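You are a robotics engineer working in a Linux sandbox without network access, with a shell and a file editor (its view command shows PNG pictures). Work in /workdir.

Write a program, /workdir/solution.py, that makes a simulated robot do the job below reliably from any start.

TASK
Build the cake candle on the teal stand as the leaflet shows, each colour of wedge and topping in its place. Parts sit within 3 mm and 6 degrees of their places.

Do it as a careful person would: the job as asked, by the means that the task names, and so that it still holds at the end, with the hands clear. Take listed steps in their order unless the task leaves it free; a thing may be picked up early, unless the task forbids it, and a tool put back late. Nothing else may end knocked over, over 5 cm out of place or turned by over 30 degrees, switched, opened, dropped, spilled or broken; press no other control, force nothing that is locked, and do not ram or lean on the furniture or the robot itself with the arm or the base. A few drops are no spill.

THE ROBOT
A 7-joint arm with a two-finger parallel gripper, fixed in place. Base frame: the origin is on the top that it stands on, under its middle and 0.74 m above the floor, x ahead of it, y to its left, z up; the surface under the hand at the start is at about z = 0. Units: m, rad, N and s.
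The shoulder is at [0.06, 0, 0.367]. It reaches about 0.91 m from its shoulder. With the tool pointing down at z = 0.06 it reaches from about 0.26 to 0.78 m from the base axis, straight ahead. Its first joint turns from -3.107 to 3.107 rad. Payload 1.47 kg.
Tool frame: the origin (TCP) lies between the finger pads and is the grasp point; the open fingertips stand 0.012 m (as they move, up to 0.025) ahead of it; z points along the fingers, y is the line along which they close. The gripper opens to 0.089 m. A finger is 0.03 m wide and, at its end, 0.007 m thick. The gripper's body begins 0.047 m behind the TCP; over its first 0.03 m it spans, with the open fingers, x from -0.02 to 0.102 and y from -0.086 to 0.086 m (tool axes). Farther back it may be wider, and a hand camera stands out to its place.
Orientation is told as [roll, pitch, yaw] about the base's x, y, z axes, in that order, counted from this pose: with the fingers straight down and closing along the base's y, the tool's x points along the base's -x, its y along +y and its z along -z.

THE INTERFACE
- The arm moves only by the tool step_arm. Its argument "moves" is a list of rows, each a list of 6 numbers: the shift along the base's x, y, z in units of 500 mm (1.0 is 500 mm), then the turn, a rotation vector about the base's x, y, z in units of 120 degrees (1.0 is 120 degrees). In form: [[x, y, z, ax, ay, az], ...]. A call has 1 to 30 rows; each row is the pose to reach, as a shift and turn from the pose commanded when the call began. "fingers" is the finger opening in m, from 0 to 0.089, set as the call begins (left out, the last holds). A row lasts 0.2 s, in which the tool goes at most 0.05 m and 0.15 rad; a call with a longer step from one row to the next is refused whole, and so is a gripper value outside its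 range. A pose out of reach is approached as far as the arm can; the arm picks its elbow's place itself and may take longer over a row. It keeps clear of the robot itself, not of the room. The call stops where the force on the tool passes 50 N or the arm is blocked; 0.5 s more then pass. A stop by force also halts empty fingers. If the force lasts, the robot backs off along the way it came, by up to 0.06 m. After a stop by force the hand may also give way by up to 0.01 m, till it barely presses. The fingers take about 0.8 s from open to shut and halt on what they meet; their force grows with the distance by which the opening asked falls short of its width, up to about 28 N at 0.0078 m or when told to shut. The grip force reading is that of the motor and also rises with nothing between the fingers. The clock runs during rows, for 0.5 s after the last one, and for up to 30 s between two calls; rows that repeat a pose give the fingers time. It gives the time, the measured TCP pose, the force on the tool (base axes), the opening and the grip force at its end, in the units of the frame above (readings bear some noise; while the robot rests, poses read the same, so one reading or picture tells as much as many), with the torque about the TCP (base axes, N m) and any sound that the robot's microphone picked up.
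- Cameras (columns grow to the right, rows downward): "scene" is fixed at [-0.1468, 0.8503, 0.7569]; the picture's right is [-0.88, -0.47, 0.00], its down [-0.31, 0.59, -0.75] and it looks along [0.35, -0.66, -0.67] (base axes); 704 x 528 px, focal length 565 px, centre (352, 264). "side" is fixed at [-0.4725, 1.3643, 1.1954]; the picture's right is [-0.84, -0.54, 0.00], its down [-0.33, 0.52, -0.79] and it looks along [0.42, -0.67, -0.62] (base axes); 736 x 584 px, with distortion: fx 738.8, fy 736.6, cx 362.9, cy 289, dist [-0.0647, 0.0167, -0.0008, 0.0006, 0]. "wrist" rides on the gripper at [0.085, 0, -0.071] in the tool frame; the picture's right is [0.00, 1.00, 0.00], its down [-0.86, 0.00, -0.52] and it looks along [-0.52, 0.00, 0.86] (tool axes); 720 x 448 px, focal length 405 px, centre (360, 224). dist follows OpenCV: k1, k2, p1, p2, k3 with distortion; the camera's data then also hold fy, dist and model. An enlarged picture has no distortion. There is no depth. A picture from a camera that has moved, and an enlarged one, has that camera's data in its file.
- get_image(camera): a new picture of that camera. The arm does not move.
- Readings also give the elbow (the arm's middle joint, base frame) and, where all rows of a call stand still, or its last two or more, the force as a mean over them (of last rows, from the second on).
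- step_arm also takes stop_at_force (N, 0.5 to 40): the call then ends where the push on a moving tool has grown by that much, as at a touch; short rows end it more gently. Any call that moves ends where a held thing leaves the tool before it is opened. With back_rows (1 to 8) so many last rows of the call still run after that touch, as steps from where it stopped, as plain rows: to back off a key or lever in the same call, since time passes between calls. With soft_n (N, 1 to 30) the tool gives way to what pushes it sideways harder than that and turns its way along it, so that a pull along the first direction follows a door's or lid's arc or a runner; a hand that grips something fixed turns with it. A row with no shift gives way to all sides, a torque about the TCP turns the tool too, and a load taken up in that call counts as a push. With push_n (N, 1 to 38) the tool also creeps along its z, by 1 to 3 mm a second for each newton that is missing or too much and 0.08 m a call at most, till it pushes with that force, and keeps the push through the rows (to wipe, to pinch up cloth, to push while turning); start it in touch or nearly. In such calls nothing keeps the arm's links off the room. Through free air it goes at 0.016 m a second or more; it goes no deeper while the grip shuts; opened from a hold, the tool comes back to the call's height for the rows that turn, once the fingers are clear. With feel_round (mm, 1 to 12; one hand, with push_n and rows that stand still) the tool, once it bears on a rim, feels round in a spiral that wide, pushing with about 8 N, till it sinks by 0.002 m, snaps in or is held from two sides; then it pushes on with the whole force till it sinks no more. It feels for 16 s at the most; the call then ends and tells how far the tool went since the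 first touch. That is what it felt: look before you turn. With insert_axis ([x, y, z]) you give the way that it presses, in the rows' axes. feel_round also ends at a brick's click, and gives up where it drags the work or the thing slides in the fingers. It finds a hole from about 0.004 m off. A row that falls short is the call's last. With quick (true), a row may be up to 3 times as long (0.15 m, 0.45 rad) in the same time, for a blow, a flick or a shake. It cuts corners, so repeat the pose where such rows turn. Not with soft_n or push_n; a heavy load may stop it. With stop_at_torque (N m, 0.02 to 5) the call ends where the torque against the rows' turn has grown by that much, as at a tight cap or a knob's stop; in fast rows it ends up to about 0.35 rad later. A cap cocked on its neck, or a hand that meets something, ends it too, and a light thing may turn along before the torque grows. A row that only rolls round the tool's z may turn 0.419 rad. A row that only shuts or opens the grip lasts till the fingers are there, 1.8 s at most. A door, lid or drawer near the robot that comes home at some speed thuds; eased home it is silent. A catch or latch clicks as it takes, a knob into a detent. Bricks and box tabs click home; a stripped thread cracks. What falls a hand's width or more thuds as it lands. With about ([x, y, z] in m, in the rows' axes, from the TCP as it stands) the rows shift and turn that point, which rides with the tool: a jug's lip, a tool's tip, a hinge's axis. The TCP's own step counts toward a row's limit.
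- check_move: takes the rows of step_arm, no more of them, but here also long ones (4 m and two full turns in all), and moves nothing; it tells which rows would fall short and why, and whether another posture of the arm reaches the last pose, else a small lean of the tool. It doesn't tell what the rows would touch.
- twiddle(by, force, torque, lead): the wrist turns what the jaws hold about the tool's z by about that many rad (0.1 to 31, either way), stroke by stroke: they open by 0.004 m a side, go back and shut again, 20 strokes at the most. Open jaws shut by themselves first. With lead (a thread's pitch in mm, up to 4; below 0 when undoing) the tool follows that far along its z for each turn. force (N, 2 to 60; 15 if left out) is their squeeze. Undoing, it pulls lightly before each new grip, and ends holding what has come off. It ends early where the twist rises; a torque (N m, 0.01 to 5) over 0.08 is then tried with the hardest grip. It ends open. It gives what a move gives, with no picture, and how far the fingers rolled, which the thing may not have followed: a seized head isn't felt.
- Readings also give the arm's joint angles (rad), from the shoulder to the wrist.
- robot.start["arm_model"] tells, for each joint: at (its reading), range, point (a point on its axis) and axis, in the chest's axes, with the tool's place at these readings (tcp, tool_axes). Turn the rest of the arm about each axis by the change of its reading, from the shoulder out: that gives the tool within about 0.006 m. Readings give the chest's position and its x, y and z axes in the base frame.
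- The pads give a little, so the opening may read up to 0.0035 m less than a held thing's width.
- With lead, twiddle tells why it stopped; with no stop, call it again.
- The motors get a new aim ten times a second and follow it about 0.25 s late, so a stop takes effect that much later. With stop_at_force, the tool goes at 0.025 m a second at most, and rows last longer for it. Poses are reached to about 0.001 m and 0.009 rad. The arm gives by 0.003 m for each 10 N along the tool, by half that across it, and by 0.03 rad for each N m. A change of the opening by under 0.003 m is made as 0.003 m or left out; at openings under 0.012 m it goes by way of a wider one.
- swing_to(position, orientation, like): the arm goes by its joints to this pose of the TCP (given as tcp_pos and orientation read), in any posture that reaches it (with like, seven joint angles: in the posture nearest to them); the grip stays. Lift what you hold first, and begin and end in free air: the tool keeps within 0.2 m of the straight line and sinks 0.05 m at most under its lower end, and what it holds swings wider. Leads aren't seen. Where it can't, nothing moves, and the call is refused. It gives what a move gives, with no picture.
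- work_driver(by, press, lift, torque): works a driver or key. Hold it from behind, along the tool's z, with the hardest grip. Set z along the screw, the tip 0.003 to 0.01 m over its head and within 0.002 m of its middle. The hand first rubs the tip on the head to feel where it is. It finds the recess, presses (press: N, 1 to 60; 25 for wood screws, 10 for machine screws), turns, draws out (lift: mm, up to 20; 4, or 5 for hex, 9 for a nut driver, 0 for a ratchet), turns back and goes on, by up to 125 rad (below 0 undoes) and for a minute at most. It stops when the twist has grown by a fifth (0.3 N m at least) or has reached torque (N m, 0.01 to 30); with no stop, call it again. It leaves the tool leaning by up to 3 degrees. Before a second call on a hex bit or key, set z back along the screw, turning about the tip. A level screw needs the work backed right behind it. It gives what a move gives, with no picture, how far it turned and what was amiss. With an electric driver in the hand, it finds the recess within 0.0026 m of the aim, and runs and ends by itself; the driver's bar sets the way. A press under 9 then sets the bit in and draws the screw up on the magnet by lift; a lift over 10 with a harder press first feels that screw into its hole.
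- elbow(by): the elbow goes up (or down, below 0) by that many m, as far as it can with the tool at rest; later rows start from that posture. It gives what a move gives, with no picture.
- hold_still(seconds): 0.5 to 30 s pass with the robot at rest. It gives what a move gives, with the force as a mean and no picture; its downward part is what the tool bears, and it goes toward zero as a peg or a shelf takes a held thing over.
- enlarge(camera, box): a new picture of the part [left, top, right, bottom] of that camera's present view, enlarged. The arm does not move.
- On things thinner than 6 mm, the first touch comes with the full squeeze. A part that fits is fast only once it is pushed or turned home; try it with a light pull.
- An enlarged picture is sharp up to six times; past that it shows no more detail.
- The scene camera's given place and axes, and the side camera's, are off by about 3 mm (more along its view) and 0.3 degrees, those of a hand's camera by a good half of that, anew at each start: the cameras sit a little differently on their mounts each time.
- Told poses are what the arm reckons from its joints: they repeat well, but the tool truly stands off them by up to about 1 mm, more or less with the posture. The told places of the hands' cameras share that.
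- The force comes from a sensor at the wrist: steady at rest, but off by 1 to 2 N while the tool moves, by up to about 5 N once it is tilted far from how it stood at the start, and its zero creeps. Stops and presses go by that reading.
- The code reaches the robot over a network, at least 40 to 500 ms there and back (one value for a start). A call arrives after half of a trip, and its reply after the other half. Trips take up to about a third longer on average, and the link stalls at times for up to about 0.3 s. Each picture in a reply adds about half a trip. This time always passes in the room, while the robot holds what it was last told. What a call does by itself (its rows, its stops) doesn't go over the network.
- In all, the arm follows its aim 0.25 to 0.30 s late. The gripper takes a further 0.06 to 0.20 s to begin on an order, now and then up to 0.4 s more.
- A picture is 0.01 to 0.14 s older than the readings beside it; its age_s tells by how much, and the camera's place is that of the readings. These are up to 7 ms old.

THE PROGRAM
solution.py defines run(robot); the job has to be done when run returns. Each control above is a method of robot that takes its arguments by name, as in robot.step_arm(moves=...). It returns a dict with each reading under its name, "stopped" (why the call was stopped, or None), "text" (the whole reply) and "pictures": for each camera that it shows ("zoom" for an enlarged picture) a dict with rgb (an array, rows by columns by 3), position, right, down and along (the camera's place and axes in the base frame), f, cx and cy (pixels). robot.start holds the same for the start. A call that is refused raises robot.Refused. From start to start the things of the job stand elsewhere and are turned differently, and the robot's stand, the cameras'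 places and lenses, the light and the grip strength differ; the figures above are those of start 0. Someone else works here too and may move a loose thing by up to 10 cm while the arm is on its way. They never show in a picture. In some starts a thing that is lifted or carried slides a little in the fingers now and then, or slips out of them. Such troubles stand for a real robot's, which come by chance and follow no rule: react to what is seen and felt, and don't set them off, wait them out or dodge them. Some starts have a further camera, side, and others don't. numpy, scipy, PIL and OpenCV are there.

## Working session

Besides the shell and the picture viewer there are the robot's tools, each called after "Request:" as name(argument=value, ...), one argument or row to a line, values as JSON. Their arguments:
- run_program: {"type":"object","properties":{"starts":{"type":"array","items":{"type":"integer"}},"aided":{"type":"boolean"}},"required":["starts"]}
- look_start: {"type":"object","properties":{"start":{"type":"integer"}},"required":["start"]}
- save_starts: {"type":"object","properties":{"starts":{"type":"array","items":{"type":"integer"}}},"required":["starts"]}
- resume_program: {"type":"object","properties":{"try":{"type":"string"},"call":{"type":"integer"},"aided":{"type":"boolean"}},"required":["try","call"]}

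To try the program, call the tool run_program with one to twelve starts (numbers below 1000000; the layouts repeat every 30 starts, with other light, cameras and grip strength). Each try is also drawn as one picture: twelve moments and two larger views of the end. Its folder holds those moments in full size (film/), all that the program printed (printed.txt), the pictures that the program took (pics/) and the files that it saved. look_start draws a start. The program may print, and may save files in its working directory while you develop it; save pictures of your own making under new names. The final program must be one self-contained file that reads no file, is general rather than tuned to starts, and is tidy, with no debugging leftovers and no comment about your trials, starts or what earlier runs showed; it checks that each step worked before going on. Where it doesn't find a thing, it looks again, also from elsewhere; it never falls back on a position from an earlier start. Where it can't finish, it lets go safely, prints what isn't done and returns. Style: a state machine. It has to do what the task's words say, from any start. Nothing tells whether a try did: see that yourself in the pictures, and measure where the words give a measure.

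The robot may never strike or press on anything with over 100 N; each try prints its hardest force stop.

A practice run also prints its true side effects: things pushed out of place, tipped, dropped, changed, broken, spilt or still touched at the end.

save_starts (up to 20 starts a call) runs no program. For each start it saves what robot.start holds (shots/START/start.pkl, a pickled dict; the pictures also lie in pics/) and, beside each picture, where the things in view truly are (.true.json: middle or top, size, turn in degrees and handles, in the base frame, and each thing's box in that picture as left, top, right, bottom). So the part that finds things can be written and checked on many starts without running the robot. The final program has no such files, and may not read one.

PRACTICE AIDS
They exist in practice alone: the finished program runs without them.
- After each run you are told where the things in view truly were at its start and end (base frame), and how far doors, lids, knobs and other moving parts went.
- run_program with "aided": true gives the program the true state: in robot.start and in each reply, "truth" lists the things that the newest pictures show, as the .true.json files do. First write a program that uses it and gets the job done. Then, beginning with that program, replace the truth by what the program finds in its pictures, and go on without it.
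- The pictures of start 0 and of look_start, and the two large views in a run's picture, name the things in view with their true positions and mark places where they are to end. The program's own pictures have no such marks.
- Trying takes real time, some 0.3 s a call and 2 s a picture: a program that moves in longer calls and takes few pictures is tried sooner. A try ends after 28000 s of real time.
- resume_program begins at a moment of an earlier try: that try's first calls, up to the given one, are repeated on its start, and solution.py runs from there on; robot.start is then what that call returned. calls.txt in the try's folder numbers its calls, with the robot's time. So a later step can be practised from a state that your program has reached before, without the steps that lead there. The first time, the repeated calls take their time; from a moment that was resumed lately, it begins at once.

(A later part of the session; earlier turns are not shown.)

```bash
cd /workdir && cat src/m4_find.py
```

```text
# ---------------------------------------------------------------- finding things

ON_TABLE = freedom((5 * MM * EX, 5 * MM * EY), (0.1 * EZ,))
UNEVEN = freedom((MM * EZ,), (0.12 * EX, 0.12 * EY))
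ANY_WAY = freedom(4 * MM * np.eye(3), 0.12 * np.eye(3))
BARE = ("wood", "rack")
BASE_AXIS = np.array([0.06, 0, 0])
REACH = 0.93
GRAZING = 17 * DEG      # a line of sight flatter than this tells little


def colour_share(views, points, colours):
    """In how many views each point has one of the colours, and in how many it is in sight."""
    hits = sights = 0
    for view in views:
        pixels = view.project(points)
        shown = view.shows(pixels)
        hits, sights = hits + shown * view.pick(view.mask(*colours), pixels), sights + shown
    return hits.astype(int), sights


def best_views(views, point, count=4):
    showing = [view for view in views if view.shows(view.project(point))]
    return sorted(showing, key=lambda view: norm(view.eye - point))[:count]


def spots(kind, views, known, base, fallen):
    """Middles of patches of a kind's colour and about its size, on the table or on a base,
    apart from known things."""
    painted = np.vstack(kind.painted)
    height, half = painted[:, 2].mean(), np.ptp(painted[:, :2], axis=0).min() / 2
    if base:
        height, known = height + base.deck, [t for t in known if t.kind.colour == kind.colour]
    found = []
    for view in views:
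        mask = view.mask(kind.colour) & ~view.paint(known, 1)
        if fallen and kind.family == "wedge":
            mask = cv2.morphologyEx(mask, cv2.MORPH_CLOSE, np.ones((13, 13)))
        contours = cv2.findContours(mask, cv2.RETR_EXTERNAL, cv2.CHAIN_APPROX_SIMPLE)[0]
        cv2.drawContours(mask, contours, -1, 1, -1)
        inner = cv2.GaussianBlur(cv2.distanceTransform(mask, cv2.DIST_L2, 5), (0, 0), 1.5)
        rows, columns = np.nonzero((inner >= cv2.dilate(inner, np.ones((9, 9)))) & (inner > 1.5))
        points = view.on_level(np.c_[columns, rows], height)
        size = (inner[rows, columns] + 1) * view.depth(points) / view.focal / half
        within = base.covers(points, 8 * MM) if base else norm(points - BASE_AXIS) < REACH
        within &= unit(view.eye - points)[:, 2] > np.sin(GRAZING)
        found += [(abs(s - 1), p) for s, p in zip(size[within], points[within]) if 0.4 < s < 1.5]
    kept = []
    for _, point in sorted(found, key=lambda entry: entry[0]):
        if all(norm(point - other) > 0.7 * half for other in kept):
            kept.append(point)
    return kept


def base_under(things, point):
    """The highest of the things on which something at a point may lie; None for the table."""
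    return max((t for t in things if t.deck and t.deck < point[2] and t.covers(point, 3 * MM)),
               key=lambda thing: thing.deck, default=None)


def rest_frames(kind, spot, base, fallen):
    """The ways a thing may stand or lie at a spot, on the table or on a base."""
    yaws = np.arange(0, 360 / kind.turns, 10) * DEG if kind.turns else [0]
    rotations = [turn(yaw * EZ) for yaw in yaws]
    if kind.family == "topping" or fallen and kind.family == "flower":
        rotations += [turn(yaw * EZ) @ turn(rest) for rest in kind.rests for yaw in circle(20)]
    frames = [kind.resting(spot, rotation, base.deck if base else 0) for rotation in rotations]
    for socket in base.sockets if base and kind.waist else ():
        if norm((socket - spot)[:2]) < 22 * MM:
            frames = [kind.nested(socket, np.eye(3)), *frames] + [
                kind.nested(socket, turn(yaw * EZ) @ turn(tilt))
                for tilt in tilts(47, 70, 95, 120) for yaw in circle(12)] + [
                kind.nested(socket, turn(180 * DEG * EY))]
    return frames


def in_line(things, spot, views):
    """The things that are near enough to the lines of sight to hide what is at a spot."""
    rays = unit(np.array([view.eye for view in views]) - spot)
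    return [t for t in things if norm(np.cross(rays, t.middle - spot)).min() < t.kind.radius + 0.09]


class Silhouette:
    """How well a wedge or a candle near a spot, turned any way, covers its colours in views."""

    def __init__(self, kind, spot, views, others):
        self.kind, self.views, self.spot, self.others = kind, views, spot, others
        heights = kind.facets[0][:, 2] / MM
        self.layers = np.searchsorted(WEDGE_STRIPES, heights) % 2 * (kind.family == "wedge")
        self.maps = []
        for view in views:
            columns, rows = (np.arange(0, size, 4) + 1.5 for size in view.size)
            rays = unit(view.rays(grid(rows, columns)[:, ::-1]))
            hidden = view.hides(others, view.eye + rays * (norm(view.eye - spot) - 10 * MM))
            blind = cv2.resize(hidden.reshape(len(rows), -1).astype(np.uint8), view.size)
            blind |= view.shielded | view.paint([t for t in others if t.kind is kind], 1)
            body = view.mask(kind.colour, *SPONGE.get(kind.colour, ())) * 2.0 - 1
            body[view.mask("rack") & view.paint([t for t in others if t.kind is RACK], 2) > 0] = -1
            body[(body < 0) & (view.rgb[..., 1] < 0.5 * np.median(view.rgb[..., 1]))] = 0
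            image = np.dstack([body, 0.4 * view.mask("white") - 0.7 * body - 0.3])
            image[blind > 0] = 0
            image[[0, -1]] = image[:, [0, -1]] = 0
            self.maps.append(cv2.GaussianBlur(image, (0, 0), 1.0))

    def scores(self, frames):
        """About 1 for a frame that covers just the right colours, less for any other."""
        points, normals = self.kind.facets
        places, total = place(frames, points), 0
        for view, image in zip(self.views, self.maps):
            eyes = place(np.linalg.inv(frames), view.eye)
            areas = (np.maximum(eyes @ normals.T - np.sum(points * normals, 1), 0)
                     / view.depth(places) ** 3 * view.depth(self.spot) ** 2)
            values = view.pick(image, view.project(places))[:, np.arange(len(points)), self.layers]
            total += (areas * values).sum(1)
        astray = norm(np.cross(place(frames, self.kind.middle) - self.spot,
                               unit(self.views[0].eye - self.spot))) - 25 * MM
        sunk = -places[..., 2].min(1) - MM
        return 4 * total / len(self.views) - np.maximum([astray, sunk], 0).sum(0) / (30 * MM)

    def climb(self, frames, motions):
        """The best frame that comes of trying ever smaller random motions on the best so far."""
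        random, scores = np.random.default_rng(0), self.scores(frames)
        for size in np.geomspace(2, 0.15, 14):
            best = np.argsort(-scores)[:30]
            trials = frames[random.choice(best, 130)]
            steps = random.normal(0, size, (len(trials), motions.shape[1])) @ motions.T
            middles = place(trials, self.kind.middle) + steps[:, :3]
            trials[:, :3, :3] = turn(steps[:, 3:]) @ trials[:, :3, :3]
            trials[:, :3, 3] = middles - trials[:, :3, :3] @ self.kind.middle
            frames = np.concatenate([frames[best], trials])
            scores = np.r_[scores[best], self.scores(trials)]
        return frames[scores.argmax()]

    def at_rest(self, rest, height):
        """The best frame in which it lies in one of its rests on a level."""
        view, kind = self.views[0], self.kind
        rise = Thing(kind, kind.resting(self.spot, turn(rest), height)).middle[2]
        spot = view.on_level(view.project(self.spot), rise)
        frames = [kind.resting(spot, turn(yaw * EZ) @ turn(rest), height) for yaw in circle(30)]
        frames = np.concatenate([shifted(frames, shift) for shift in square(12 * MM, 6 * MM)])
        return self.climb(frames, ON_TABLE)

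    def glaze(self, frame):
        """From 1 where the glaze of a wedge shows at the top of a frame, to -1 at its foot."""
        points, normals = self.kind.facets
        heights, contrasts = points[:, 2] / MM, [0]
        for view in self.views:
            pixels = view.project(place(frame, points))
            seen = view.shows(pixels) & (np.abs(normals[:, 2]) < 0.1) & (
                unit(normals) @ frame[:3, :3].T @ unit(view.eye - self.spot) > 0.3)
            seen &= ~view.hides(self.others, place(frame, points))
            seen &= view.pick(view.mask("teal", "black"), pixels) == 0
            colours = view.pick(view.rgb, pixels) + 1.0
            richness = 1 - colours.min(1) / colours.max(1)
            bands = [richness[seen & (np.abs(heights - middle) < 4)] for middle in (35, 5)]
            if min(map(len, bands)) > 3:
                contrasts.append(np.median(bands[0]) - np.median(bands[1]))
        return np.clip(RICHER_GLAZE[self.kind.colour] * sum(contrasts) / 0.06, -1, 1)

    def hole(self, frame):
        """From 1 where the hole of a wedge shows in the top of a frame and not in its foot,
        to -1 the other way round."""
        votes = 0
        for view, way in itertools.product(self.views, (1, -1)):
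            mouths = place(frame, square(4 * MM, 2 * MM) + WEDGE_HOLE * (1, 1, way > 0))
            rims = mouths[:, None] + 8 * MM * np.array([frame[:3, :3] @ heading(a)
                                                        for a in circle(8)])
            if (way * unit(view.eye - self.spot) @ frame[:3, 2] > 0.5
                    and view.shows(view.project(rims)).all()
                    and not view.hides(self.others, mouths).any()):
                rim, mouth = (view.pick(view.rgb[..., 1], view.project(points)) + 4.0
                              for points in (rims, mouths))
                darkness = np.log(np.sort(rim)[:, 1] / mouth).max()
                votes += way * np.clip((darkness - 0.2) / 0.1, -1, 1)
        return np.clip(votes, -1, 1)

    def topside(self, frame):
        """How clearly its top shows at the top of a frame; below 0 where it shows at the foot."""
        if self.kind.family == "wedge":
            return self.glaze(frame) + self.hole(frame)
        return self.wick(frame)

    def wick(self, frame):
        """From 1 where the wick of a candle shows at the top of a frame, to -1 at its foot."""
        votes = 0
        for view, way in itertools.product(self.views, (1, -1)):
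            line = place(frame, self.kind.middle + way * np.arange(40, 54, 2)[:, None] * MM * EZ)
            across = unit(np.cross(frame[:3, 2], view.eye - line[0]))
            pixels = view.project(line[:, None] + span(5 * MM, 0.5 * MM)[:, None] * across)
            white = view.pick(view.mask("white"), pixels) > 0
            telling = (view.shows(pixels).all(1) & ~white[:, [0, -1]].any(1)
                       & ~view.hides([Thing(self.kind, frame), *self.others], line))
            votes += way * np.sum(telling * np.where(white.any(1), 1, -1))
        return np.clip(votes / len(line), -1, 1)


def tumbled_fits(kind, spot, views, others, base, guess):
    """Merits and fits of a wedge or a candle that may lie or lean any way near a spot."""
    silhouette = Silhouette(kind, spot, views, others)
    height = base.deck if base else 0
    flat = np.array([silhouette.at_rest(rest, height) for rest in (np.zeros(3), *kind.rests)])
    flat = flat[np.argsort(-silhouette.scores(flat))]
    flip = twist(np.eye(4), kind.middle, np.r_[0, 0, 0, np.pi * EX])
    flat = [*flat[:4], *(f @ flip for f in flat[:2] if abs(f[2, 2]) < 0.5)]
    leaning = [silhouette.climb(frame[None], ANY_WAY) for frame in (*flat[:3], guess)]
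    fits = []
    for frames, motions, favour in ((flat, ON_TABLE, 0.06),
                                    ([guess, *leaning, *(leaning @ flip)], ANY_WAY, 0)):
        for thing in (Thing(kind, frame) for frame in frames):
            quality = refine([thing], views, others, motions)
            cover = min(silhouette.scores(thing.frame[None])[0],
                        0.4 + agreement(*match(kind, thing.frame, views, others))[0])
            merit = (quality + cover) / 2 + favour + 0.1 * silhouette.topside(thing.frame)
            fits.append((merit, thing))
    return fits


def fit_resting(thing, views, others, base):
    """Refine a thing that rests on the table or on a base; how well it then fits the views."""
    kind, motions = thing.kind, ON_TABLE
    if base and (kind.family == "wedge" or not thing.upright):
        motions = np.hstack([ON_TABLE, UNEVEN * (0.4 if thing.upright else 1)])
    quality = refine([thing], views, others, motions)
    if base and tilt_of(thing.frame) < 3.5 * DEG and kind.family == "wedge":
        thing.frame = kind.resting(thing.middle, tipped(thing.frame[:3, :3], 0), base.deck)
        refine([thing], views, others, ON_TABLE)
    sights, close = match(kind, thing.frame, views, others, square(1.2, 0.4) * MM, 1.1 * MM)
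    return (quality + agreement(sights.max(0), close.max(0))) / 2


def locate(kind, spot, views, others, reach, base=None, guess=None, fallen=False):
    """The thing near a spot that fits the views best, above all the first; its score, and its
    lead over the best that lies otherwise.  Without a guess, it is sought less thoroughly."""
    others = in_line(others, spot, views)
    frames = ([] if guess is None else [guess]) + rest_frames(kind, spot, base, fallen)
    shifts = square(reach, reach / 6)
    scores = np.array([agreement(*match(kind, frame, views, others, shifts)) for frame in frames])
    favours = np.zeros(len(frames))
    favours[0] = 0.1 * (guess is not None and base is not None and tilt_of(guess) < 10 * DEG)
    tried, fits = [], []
    for k in np.argsort(-scores.max(1) - favours, kind="stable"):
        thing = Thing(kind, shifted(frames[k], shifts[scores[k] > scores[k].max() - 0.02].mean(0)))
        if not all(thing.differs(other) for other in tried):
            continue
        tried.append(Thing(kind, thing.frame))
        fits.append((fit_resting(thing, views, others, base) + favours[k], thing))
        if len(fits) == (1 if guess is None or kind.family != "topping" else 8):
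            break
    if kind.facets and guess is not None and not fallen:
        unmoved = Thing(kind, guess)
        fits.append((fit_resting(unmoved, views, others, base) + favours[0], unmoved))
    merit, best = max(fits, key=lambda fit: fit[0])
    D("merit", merit) if kind.lines is not None else 0  #D
    if kind.facets and (fallen or guess is not None and merit < 0.55):
        fits = tumbled_fits(kind, spot, views, others, base, best.frame)
    merit, best = max(fits, key=lambda fit: fit[0])
    lead = min((merit - other for other, thing in fits if thing.differs(best)), default=1)
    return best, agreement(*match(kind, best.frame, views, others))[0], lead


def stands_on_table(kind, spot, views):
    """Whether there is bare table round a spot, as there isn't round a printed figure."""
    ring = spot * (1, 1, 0) + np.array([(kind.radius + 12 * MM) * heading(a) for a in circle(24)])
    hits, sights = colour_share(views, ring, BARE)
    return hits.sum() > 0.3 * sights.sum()


def find(kind, views, known, bases=()):
    """Things of a kind apart from known ones, the likeliest first.  Where bases are given,
    they may have fallen, and lie on those as well as on the table."""
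    found = []
    for base in (None, *bases):
        for spot in spots(kind, views, known, base, bool(bases)):
            near = best_views(views, spot)
            if not near or not (base or stands_on_table(kind, spot, views)) or any(
                    norm(thing.middle - spot) < kind.radius / 2 for _, thing in found):
                continue
            thing, score, _ = locate(kind, spot, near, known, max(10 * MM, kind.radius / 3), base,
                                     fallen=bool(bases))
            if score > 0.5 and not any(other.holds(thing.middle) for other in known):
                found.append((score - 0.15 * bool(base), thing))
    kept = []
    for _, thing in sorted(found, key=lambda entry: -entry[0]):
        if all(norm(np.cross(unit(thing.middle - views[0].eye), other.middle - thing.middle))
               > 0.6 * kind.radius for other in kept):
            kept.append(thing)
    return kept


def find_leaflet(views, stand):
    """The leaflet behind the stand: paper along its margins, bare table before its foot."""
    left, top_left, right, top_right = LEAFLET_FACE

    def best(frames, inset):
        rise = inset * unit(top_left - left)
        paper = np.vstack([np.linspace(left + inset * EX, right - inset * EX, 12) + rise,
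                           np.linspace(left, top_left, 13)[1:9] + inset * EX,
                           np.linspace(right, top_right, 13)[1:9] - inset * EX])
        table = np.vstack([np.linspace(left, right, 9) - inset * EY] + [
            foot + grid(way * np.array([inset, 0.035]), [0.002, 0.02], [0])
            for way, foot in ((-1, left), (1, right))]) * (1, 1, 0)
        shares = []
        for points, colours in ((paper, ("white",)), (table, BARE)):
            hits, sights = colour_share(views, place(frames, points), colours)
            shares.append(np.where(sights > 0, hits / np.maximum(sights, 1), 0.5).mean(1))
        scores = shares[0] * shares[1]
        return frames[scores.argmax()], scores.max()

    turned = np.array([flat_pose(*stand.middle[:2], 0, yaw) for yaw in circle(90)])
    shifts = np.array([pose(s) for s in grid(span(0.14, 0.02), np.arange(0.1, 0.34, 0.012), [0])])
    frame = best((turned[:, None] @ shifts).reshape(-1, 4, 4), 12 * MM)[0]
    frame, score = best(frame @ np.array([flat_pose(x, y, 0, yaw) for x, y, yaw in grid(
        span(0.027, 0.003), span(0.021, 0.003), span(4 * DEG, DEG))]), 5 * MM)
    if score < 0.7:
        return None
    leaflet = Thing(LEAFLET, frame)
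    refine([leaflet], views, (), ON_TABLE)
    D("leaflet", score)  #D
    return leaflet


def find_rack(views, known):
    """The wooden bar that lies among the parts, by its row of dark holes."""
    pitch, height = RACK_HOLES[1, 0] - RACK_HOLES[0, 0], RACK_HOLES[0, 2] - 2 * MM
    frames, darks = [], []
    for view in views:
        light = np.log(cv2.GaussianBlur(view.rgb[..., 1], (0, 0), 0.8).astype(np.float32) + 4)
        dark = cv2.morphologyEx(light, cv2.MORPH_BLACKHAT, np.ones((15, 15))) > 0.3
        _, patches, sizes, pixels = cv2.connectedComponentsWithStats(dark.astype(np.uint8))
        dots = view.on_level(pixels, height)
        widths = sizes[:, 2:4] * view.depth(dots)[:, None] / view.focal
        round_ = (widths.min(1) > 4 * MM) & (widths.max(1) < 16 * MM)
        darks.append(cv2.dilate(round_[patches].astype(np.uint8), np.ones((3, 3))))
        for first, second in itertools.combinations(dots[round_], 2):
            steps = round(norm(second - first) / pitch)
            if 2 <= steps <= 5 and abs(norm(second - first) - steps * pitch) < 3 * MM:
                frames += [flat_pose(*first[:2], 0, bearing(second - first)) @ pose(-x * EX)
                           for x in RACK_HOLES[:6 - steps, 0]]
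    if not frames:
        return None
    holes = place(np.array(frames), RACK_HOLES - 2 * MM * EZ)
    hits = sights = 0
    for view, dark in zip(views, darks):
        pixels = view.project(holes)
        hits += view.shows(pixels) * view.pick(dark, pixels)
        sights += view.shows(pixels)
    scores = ((hits + 0.06) / (sights + 0.3)).mean(1) * (hits > 0).mean(1)
    if scores.max() < 0.5:
        return None
    rack = Thing(RACK, frames[scores.argmax()])
    refine([rack], best_views(views, rack.middle), known, ON_TABLE / 4)
    return rack


def rib_bearing(stand, views):
    """The direction of one of the stand's six ribs, which show as dark lines."""
    angles = circle(720)
    polar = grid(angles, np.arange(32, 68) * MM)
    points = stand.frame[:3, 3] + np.c_[polar[:, 1] * np.cos(polar[:, 0]),
                                        polar[:, 1] * np.sin(polar[:, 0]),
                                        np.full(len(polar), STAND_FLOOR + MM)]
    wave = 0
    for view in views:
        pixels = view.project(points)
        light = np.log(view.pick(view.rgb, pixels)[:, 1] + 4.0).reshape(len(angles), -1)
        whole = view.shows(pixels).reshape(len(angles), -1).all(1)
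        light = np.median(light, 1)
        dark = np.maximum(ndimage.median_filter(light, 41, mode="wrap") - light, 0) * whole
        sixths = (dark.reshape(6, -1) * np.exp(6j * angles[:120])).sum(1)
        pairs = unit(np.c_[sixths.real, sixths.imag]) @ (1, 1j) * np.sqrt(
            np.minimum(abs(sixths), np.roll(abs(sixths), 3)))
        wave += pairs.sum() / view.depth(stand.middle) ** 2
    return np.angle(wave) / 6


class Clutter:
    """The table, and the space over it that looks taken up by things outside the kit."""

    def __init__(self):
        ticks = span(0.96, 12 * MM)
        self.shape = (len(ticks), len(ticks))
        self.cells = grid(ticks, ticks, [0])
        heights = np.r_[20:140:12, 140:300:20] * MM
        self.points = self.cells[:, None] + heights[:, None] * EZ
        self.hits, self.sights = np.zeros((2, len(self.cells)))
        self.taken, self.clear = np.zeros((2, *self.points.shape[:2]), bool)
        self.bare = np.zeros((0, 3))
        self.sides = np.array([[0, 0, 1.0]])

    def over_table(self, points, margin):
        return outside(self.sides, points) < -margin

    def find_table(self, view, things):
        hits, sights = colour_share([view], self.cells, ("wood",))
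        self.hits += hits
        self.sights += sights * (view.pick(view.paint(things, 2), view.project(self.cells)) == 0)
        patches, count = ndimage.label(ndimage.binary_opening(
            (self.hits > 0.6 * self.sights).reshape(self.shape), np.ones((4, 4))))
        if count:
            sizes = np.bincount(patches.ravel())
            sizes[0] = 0
            self.bare = self.cells[sizes[patches.ravel()] > 0.2 * sizes.max()]
            self.sides = footprint(self.bare)

    def carve(self, view, low, tall):
        """Take in a view, given the known things that one can and can't see over."""
        blind = view.paint(tall, 6) | view.shielded
        strange = 1 - (view.paint(low, 5) | view.mask("wood") | blind)
        strange = cv2.dilate(cv2.morphologyEx(strange, cv2.MORPH_OPEN, np.ones((7, 7))),
                             np.ones((7, 7)))
        rows, levels = np.nonzero(~self.clear & self.over_table(self.cells, 0)[:, None])
        pixels = view.project(self.points[rows, levels])
        seen = view.frames(pixels) & (view.depth(self.points[rows, levels]) > 0.06)
        odd = view.pick(strange, pixels) > 0
        self.clear[rows, levels] = seen & ~odd & (view.pick(blind, pixels) == 0)
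        rows, levels, pixels = rows[seen & odd], levels[seen & odd], pixels[seen & odd]
        self.taken[rows, levels] |= self.over_table(view.on_level(pixels, 0), 0.015)

    def foreign(self, things):
        """Points that fill the clutter, which stands on the table and not on known things."""
        filled = self.taken & ~self.clear
        filled[:, 3:] = False
        for level in range(1, filled.shape[1]):
            filled[:, level] |= filled[:, level - 1] & ~self.clear[:, level]
        points = self.points[filled]
        points = points[self.over_table(points, 0.015)]
        for thing in things:
            points = points[outside(footprint(place(thing.frame, thing.kind.corners)), points)
                            > 15 * MM]
        return points
```

```bash
cd /workdir && cat src/m6_scene.py
```

```text
# ---------------------------------------------------------------- what is where

HOVERS = {"wedge": 60 * MM, "candle": 60 * MM, "topping": 45 * MM, "flower": 45 * MM}
# Shifts and turns from its slot: within which a part counts as being there, as being in
# its place, and as sitting so well that it isn't worth setting down again.
NEAR_SLOT = (8 * MM, 30 * DEG)
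TOLERANCE = (2.6 * MM, 5.5 * DEG)
WELL_PLACED = {"wedge": (1.3 * MM, 2.5 * DEG), "candle": (1.1 * MM, 2.5 * DEG),
               "topping": (1.8 * MM, 5.5 * DEG), "flower": (1.8 * MM, 3.5 * DEG)}
VIEW_TO_VIEW = freedom((1.2 * MM * EX, 1.2 * MM * EY, 0.5 * MM * EZ))
NUDGED = freedom((0.7 * MM * EX, 0.7 * MM * EY), (0.015 * EZ,))
NEARBY = [np.zeros(6)] + [np.r_[2.2 * MM * heading(a), 0, 0, 0] for a in circle(6)]
PLAY = 0.6 * MM
CUP_TILT = 68 * DEG     # a topping so tilted lies with its belly in a hole and its peg beside it


@dataclass(eq=False)
class Part(Thing):
    """A part of the kit, with the views that show it where it is now."""
    views: list = field(default_factory=list)
    tries: int = 0
    looks: int = 0
    fallen: bool = False    # whether it has dropped since it was last taken
    lead: float = 0.0       # how much better it fits the views than if it lay otherwise

    def remember(self, view):
        """Keep the nearest views, one from each direction."""
        kept = []
        for other in best_views([view] + self.views, self.middle, 9):
            if all(self.parallax(other, each) > 15 * DEG for each in kept):
                kept.append(other)
        self.views = kept[:4]

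    def parallax(self, first, second):
        return np.arccos(min(unit(first.eye - self.middle) @ unit(second.eye - self.middle), 1))

    def close_views(self):
        return [view for view in self.views if norm(view.eye - self.middle) < 0.26]

    def side_on(self, view):
        ray = unit(view.eye - self.middle)
        return ray[2] < np.cos(35 * DEG) and abs(ray @ self.frame[:3, 2]) < 0.6

    @property
    def sure(self):
        """Whether it has been seen well enough to tell how it lies."""
        if self.upright and self.level < 3 * MM and not self.fallen and not self.kind.waist:
            return True
        views = self.close_views()
        return (any(self.parallax(*pair) > 35 * DEG for pair in itertools.combinations(views, 2))
                and self.lead > 0.08 and (self.upright or any(map(self.side_on, views))))


@dataclass(eq=False)
class Slot:
    """A place in the cake: on the stand, or on the part in the slot that carries it."""
    step: int
    kind: Kind
    frame: np.ndarray
    carrier: "Slot" = None
    part: Part = None
    done: bool = False
    tries: int = 0
    fills: int = 0


def leaflet_slots():
    """The cake as the leaflet shows it, with the stand's -y towards the reader."""
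    slots = []
    sectors = 2 * [("pink", "strawberry"), ("brown", "cream swirl"), ("yellow", "blueberry")]
    for k, (colour, topping) in enumerate(sectors):
        frame = flat_pose(0, 0, STAND_FLOOR, (60 * k - 90) * DEG) @ pose(WEDGE_RADIUS * EX)
        wedge = Slot(2 + k // 3, KINDS[colour + " wedge"], frame)
        slots += [wedge, Slot(5, KINDS[topping], pose(WEDGE_HOLE - PEG_LENGTH * EZ), wedge)]
    candle = Slot(4, KINDS["candle"], pose(STAND_FLOOR * EZ))
    return slots + [candle, Slot(6, KINDS["flower"], pose(CANDLE_SEAT * EZ), candle)]


class Scene:
    """What the robot believes to be where."""

    def __init__(self):
        self.robot = Thing(ROBOT, np.eye(4))
        self.stand = self.leaflet = self.rack = None
        self.parts = []
        self.missing = []       # parts that have gone from where they were last seen
        self.mistakes = []      # things that weren't there at a second look
        self.slots = leaflet_slots()
        self.clutter = Clutter()
        cells = square(0.88, 0.04) + BASE_AXIS + 10 * MM * EZ
        self.cells = cells[(norm(cells - BASE_AXIS) < 0.9) & (cells[:, 0] > -0.15)]
        self.sightings = np.zeros(len(self.cells))

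    def fixtures(self):
        return [t for t in (self.robot, self.leaflet, self.stand, self.rack) if t]

    def things(self, *without):
        return [t for t in self.fixtures() + self.parts if t not in without]

    def around(self, view, *things):
        return in_line(self.things(*things), things[0].middle, [view])

    def seated(self, family=None):
        return [s.part for s in self.slots if s.part and family in (None, s.kind.family)]

    def loose(self, kind=None):
        return [p for p in self.parts if p not in self.seated() and kind in (None, p.kind)]

    def lacking(self, kind):
        return kind.count - sum(part.kind is kind for part in self.parts)

    def on_cake(self, thing):
        return thing.middle[2] > 20 * MM and self.stand.covers(thing.middle, 0)

    def bounds(self, visited):
        """The sides within which there is no wall: round the table as far as it has been seen
        and where the hand has been, open towards the reader."""
        sides = footprint(np.vstack([self.clutter.bare, ROBOT.corners, visited]))
        if not self.leaflet:
            return sides
        back, foot = self.leaflet.frame[:2, 1], self.leaflet.frame[:2, 3]
        return np.vstack([sides[sides[:, :2] @ back > -0.8],
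                          np.r_[back, -back @ foot - WALL_BEHIND_LEAFLET]])

    # -- the slots

    def base(self, slot):
        return slot.carrier.part if slot.carrier else self.stand

    def due(self, slot):
        """The frame in which the leaflet shows a slot's part."""
        return (self.due(slot.carrier) if slot.carrier else self.stand.frame) @ slot.frame

    def misfit(self, slot, part):
        """How far a part is shifted and turned from a slot."""
        due = part.kind.twin(self.due(slot), part.frame)
        return np.array([norm(part.middle - place(due, part.kind.middle)),
                         angle_between(due, part.frame)])

    def settle(self):
        """Work out which part is in which slot, and whether it sits well enough there."""
        for slot in self.slots:
            fitting = [part for part in self.parts if part.kind is slot.kind and self.base(slot)]
            slot.part = next((p for p in fitting if all(self.misfit(slot, p) < NEAR_SLOT)), None)
            if slot.part:
                slot.part.frame = slot.kind.twin(slot.part.frame, self.due(slot))
            limits = TOLERANCE if slot.done or slot.fills > 2 else WELL_PLACED[slot.kind.family]
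            was = slot.done  #D
            slot.done = bool(slot.part) and all(self.misfit(slot, slot.part) < limits)
            if slot.part and not (was and slot.done): D("misfit", slot.done, self.misfit(slot, slot.part) / (MM, DEG), slot.part)  #D

    def unseat(self, part):
        for slot in self.slots:
            if slot.part is part:
                slot.part, slot.done = None, False

    # -- taking in pictures

    def map_table(self, view):
        self.clutter.find_table(view, self.things())
        self.sightings += coverage(view.tool[None], self.cells, self.fixtures())[0]

    def carve(self, views):
        tall = [t for t in (self.robot, self.leaflet) if t]
        for view in views:
            self.clutter.carve(view, self.things(*tall), tall)

    def find_fixtures(self, views):
        if not self.stand:
            self.stand = next(iter(find(STAND, views, [self.robot])), None)
        if self.stand:
            self.leaflet = find_leaflet(views, self.stand) or self.leaflet

    def discover(self, views, held=None):
        """Look in views for the things whose places aren't known."""
        self.rack = self.rack or find_rack(views, self.things())
        for kind in (kind for kind in KINDS.values() if self.lacking(kind)):
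            lost = [part for part in self.missing if part.kind is kind]
            bases = [thing for thing in self.things(held) if lost and thing.deck]
            for thing in self.strays(kind, views, bases)[:self.lacking(kind)]:
                part = Part(kind, thing.frame, best_views(views, thing.middle))
                if lost:
                    self.missing.remove(lost[0])
                    part.fallen = lost.pop(0).fallen
                self.parts.append(part)
                D("found", part)  #D

    def strays(self, kind, views, bases=()):
        """Things of a kind that show in views and aren't known yet, the likeliest first."""
        return [thing for thing in find(kind, views, self.things(), bases)
                if self.clutter.over_table(thing.middle, -0.04) and not self.is_decoy(thing)
                and not self.leaflet.covers(thing.middle, 7 * MM)]

    def is_decoy(self, thing):
        """Whether something at a thing's place has more than once been mistaken for its like."""
        return sum(other.kind is thing.kind and norm(other.middle - thing.middle) < 0.06
                   for other in self.mistakes) > 1

    def presence(self, thing, view):
        """True or False where a view tells whether a thing is still in its place, else None."""
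        ray = view.eye - thing.middle
        if (view.depth(thing.middle) > 0.6 or unit(ray)[2] < np.sin(GRAZING)
                or not view.frames(view.project(thing.middle), -60)):
            return None
        doubt = 1.5 * MM + 0.008 * ray @ ray / ray[2]
        sights, scores = match(thing.kind, thing.frame, [view], self.around(view, thing),
                               square(doubt, doubt / 3))
        best = np.argmax(sights * scores)
        if sights[best, 0] > 0.3 and scores[best, 0] > 0.55:
            return True
        return False if sights.min() > 0.6 and scores.max() < 0.3 else None

    def observe(self, view, held=None):
        """Keep up with loose parts that have been moved, and with the clutter."""
        for part in (part for part in self.loose() if part is not held):
            there = self.presence(part, view)
            if there:
                part.remember(view)
            elif there is None:
                self.follow(part, view)
            else:
                D("gone", part)  #D
                self.relocate(part, view)
        self.map_table(view)
        self.discover([view], held)
        self.carve([view])

    def follow(self, part, view):
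        """Move a part that is out of sight to where a stray one like it shows close by."""
        if self.lacking(part.kind) or view.depth(part.middle) > 0.4:
            return
        for thing in self.strays(part.kind, [view])[:1]:
            if norm(thing.middle - part.middle) < 0.11:
                D("moved", part, thing)  #D
                part.frame, part.views, part.looks = thing.frame, [view], 0

    def forget(self, part):
        """Give up a part's place."""
        self.unseat(part)
        self.parts.remove(part)
        self.missing.append(Part(part.kind, part.frame, fallen=part.fallen))
        if not part.fallen or part.views:
            self.mistakes.append(part)

    def relocate(self, part, view):
        """Fit a part anew with a view; tells whether it is still there."""
        if self.on_cake(part):
            self.fit_cake(view, part)
        others = self.things(part)
        part.remember(view)
        earlier = part.close_views() if len(part.close_views()) > 1 else part.views
        fits = []
        for views in ([view, *(v for v in earlier if v is not view)], [view]):
            thing, score, lead = locate(part.kind, part.middle, views, others, 9 * MM,
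                                        base_under(others, part.middle), part.frame,
                                        part.fallen or part.kind.tumbled(part.frame))
            here = agreement(*match(part.kind, thing.frame, [view], others))[0]
            D("relocate", len(views), round(score, 2), round(here, 2), round(lead, 2), thing)  #D
            if score > 0.42 and here > 0.25:
                fits.append((here + 0.25 * (len(views) > 1), thing.frame, views, lead))
            if len(views) == 1 or here > 0.7:
                break
        if not fits:
            self.forget(part)
            return False
        _, frame, part.views, part.lead = max(fits, key=lambda fit: fit[0])
        part.frame = part.kind.twin(frame, part.frame)
        return True

    def move_stand(self, frame):
        """Move the stand and all that is on it."""
        motion = frame @ np.linalg.inv(self.stand.frame)
        for thing in [self.stand] + self.seated():
            thing.frame = motion @ thing.frame

    def fit_cake(self, view, without=None):
        """Fit the stand with its wedges as they show from where the hand is now; tells
        whether they are still there, or None where the view shows too little of them."""
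        self.move_stand(shifted(self.stand.frame, -self.stand.frame[2, 3] * EZ))
        body = [self.stand] + [part for part in self.seated("wedge") if part is not without]
        copies = [Thing(thing.kind, thing.frame) for thing in body]
        quality = refine_best(copies, [view], self.around(view, *body), VIEW_TO_VIEW, NEARBY)
        D("cake", round(quality, 2), (copies[0].middle - self.stand.middle) / MM, copies[0])  #D
        if quality > 0.35 and self.presence(copies[0], view) is not False:
            self.move_stand(copies[0].frame)
            return True
        return False if any(self.presence(thing, view) is False for thing in body) else None

    def fit_base(self, base, view):
        """Fit a thing that a part is to be set down on; tells whether it is still there."""
        if base is self.rack:
            motions = np.hstack([VIEW_TO_VIEW, freedom(turns=(0.01 * EZ,))])
            base.frame = shifted(base.frame, -base.frame[2, 3] * EZ)
            quality = refine_best([base], [view], self.around(view, base), motions, NEARBY)
            D("rack", round(quality, 2), base)  #D
            return quality > 0.25
        if base is self.robot:
            return True
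        there = self.fit_cake(view)
        if not there:
            return there is None
        if base is not self.stand:
            refine([base], [view], self.around(view, base), NUDGED)
        return self.presence(base, view) is not False

    def review(self, view):
        """Fit the stand and then each part in the cake; tells whether the stand is there."""
        there = self.fit_cake(view)
        if not there:
            return there is None
        refine([self.stand], [view], self.around(view, self.stand), NUDGED[:, :2])
        for part in self.seated():
            there = self.presence(part, view)
            if there:
                refine([part], [view], self.around(view, part), NUDGED)
                part.remember(view)
            elif there is False:
                D("stirred", part)  #D
                part.views, part.looks = [], 0
                self.relocate(part, view)
        return True

    def refind_stand(self, view):
        """Find the stand and its turn near its last place; tells whether it is there."""
        if self.seated("wedge") and self.fit_cake(view):
            return self.review(view)
        frame, score = best_match(STAND, [self.stand.frame], [view], self.seated(),
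                                  square(0.12, 3 * MM), slack=2.5 * MM)
        D("refind", round(score, 2), (frame - self.stand.frame)[:3, 3] / MM)  #D
        if score < 0.4:
            return False
        self.move_stand(frame)
        if self.seated("wedge"):
            frames = [self.stand.frame @ flat_pose(0, 0, 0, a) for a in span(80 * DEG, DEG)]
            scores = np.array([sum(agreement(*match(
                wedge.kind, frame @ np.linalg.inv(self.stand.frame) @ wedge.frame, [view]))[0]
                for wedge in self.seated("wedge")) for frame in frames])
            self.move_stand(frames[int(np.median(np.flatnonzero(scores > scores.max() - 0.05)))])
            return self.review(view)
        there = bool(self.fit_cake(view))
        facing = yaw_of(self.leaflet.frame)
        yaw = facing + wrap(rib_bearing(self.stand, [view]) - facing, 60 * DEG)
        self.stand.frame = flat_pose(*self.stand.frame[:3, 3], yaw)
        return there

    # -- where a part can go

    def slot_goals(self, slot):
        """Goals in a slot, as near to the leaflet's place as the play of a peg or wick allows;
        at each new try a little nearer, which draws the part that carries it along."""
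        base = self.base(slot)
        offset = (np.linalg.inv(base.frame) @ self.due(slot) - slot.frame)[:3, 3] * (1, 1, 0)
        seat = shifted(slot.frame, unit(offset) * min(norm(offset), PLAY * (1 + slot.fills)))
        drops = (0, 2 * MM, 4 * MM) if slot.kind.waist else (0,)
        return [Goal(base, seat @ flat_pose(0, 0, 0, spin), HOVERS[slot.kind.family],
                     drop / (1.2 * MM), drop)
                for spin in circle(slot.kind.turns or 24) for drop in drops]

    def free_spots(self, part, count=6):
        """Spots of bare table with much room round them, within easy reach, and their costs."""
        cells = self.clutter.bare[self.clutter.over_table(self.clutter.bare, 0.08)]
        others = self.things(part)
        filled = np.vstack([place(t.frame, t.kind.cloud[::4]) for t in others]
                           + [self.clutter.foreign(self.things())])
        room = KDTree(filled[:, :2]).query(cells[:, :2])[0]
        behind = (cells - self.leaflet.frame[:3, 3]) @ self.leaflet.frame[:3, 1]
        merit = (np.minimum(room, 0.12) - 0.05 * norm(cells - self.stand.middle)
                 - 0.5 * np.maximum(np.abs(norm(cells - BASE_AXIS) - 0.47) - 0.1, 0))
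        merit[(room < part.kind.radius + 15 * MM) | (behind > 0)] = -np.inf
        spots = []
        while len(spots) < count and np.isfinite(merit).any():
            spots.append((cells[merit.argmax()], 30 * (0.12 - merit.max())))
            merit[norm(cells - spots[-1][0]) < 0.07] = -np.inf
        return spots

    def table_goals(self, part, rotation, cost=0.0):
        """Goals on free table for a part that is turned so, with any yaw."""
        return [Goal(self.robot, part.kind.resting(spot, turn(yaw * EZ) @ rotation),
                     HOVERS[part.kind.family], cost + crowded)
                for spot, crowded in self.free_spots(part) for yaw in circle(12)]

    def rack_goals(self, part, rotation, cost, drops):
        """Goals in the rack's free holes for a topping that is turned so, with any yaw."""
        free = [hole for hole, mouth in zip(RACK_HOLES, self.rack.sockets) if all(
            norm(other.middle - mouth) > other.kind.radius + 20 * MM
            for other in self.parts if other is not part)]
        return [Goal(self.rack, part.kind.nested(hole, turn(yaw * EZ) @ rotation),
                     HOVERS["topping"], cost + drop / (1.2 * MM), drop)
                for hole in free for yaw in circle(12) for drop in drops]

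    def righting_goals(self, part):
        """Goals short of the cake at which a part is nearer to standing than it is now."""
        kind, rotation, goals = part.kind, part.frame[:3, :3], []
        worst = kind.fall(rotation) - 20 * DEG
        for laid in kind.laid(rotation)[bool(kind.waist):]:
            if kind.fall(laid) < worst:
                goals += self.table_goals(part, laid, 1 + (kind.fall(laid) / (36 * DEG)) ** 2)
        if self.rack and kind.waist and worst > 0:
            goals += self.rack_goals(part, tipped(rotation, 0), 0, (0, 2 * MM, 4 * MM))
            if worst > CUP_TILT:
                goals += self.rack_goals(part, tipped(rotation, CUP_TILT), 5, (0,))
        return goals
```

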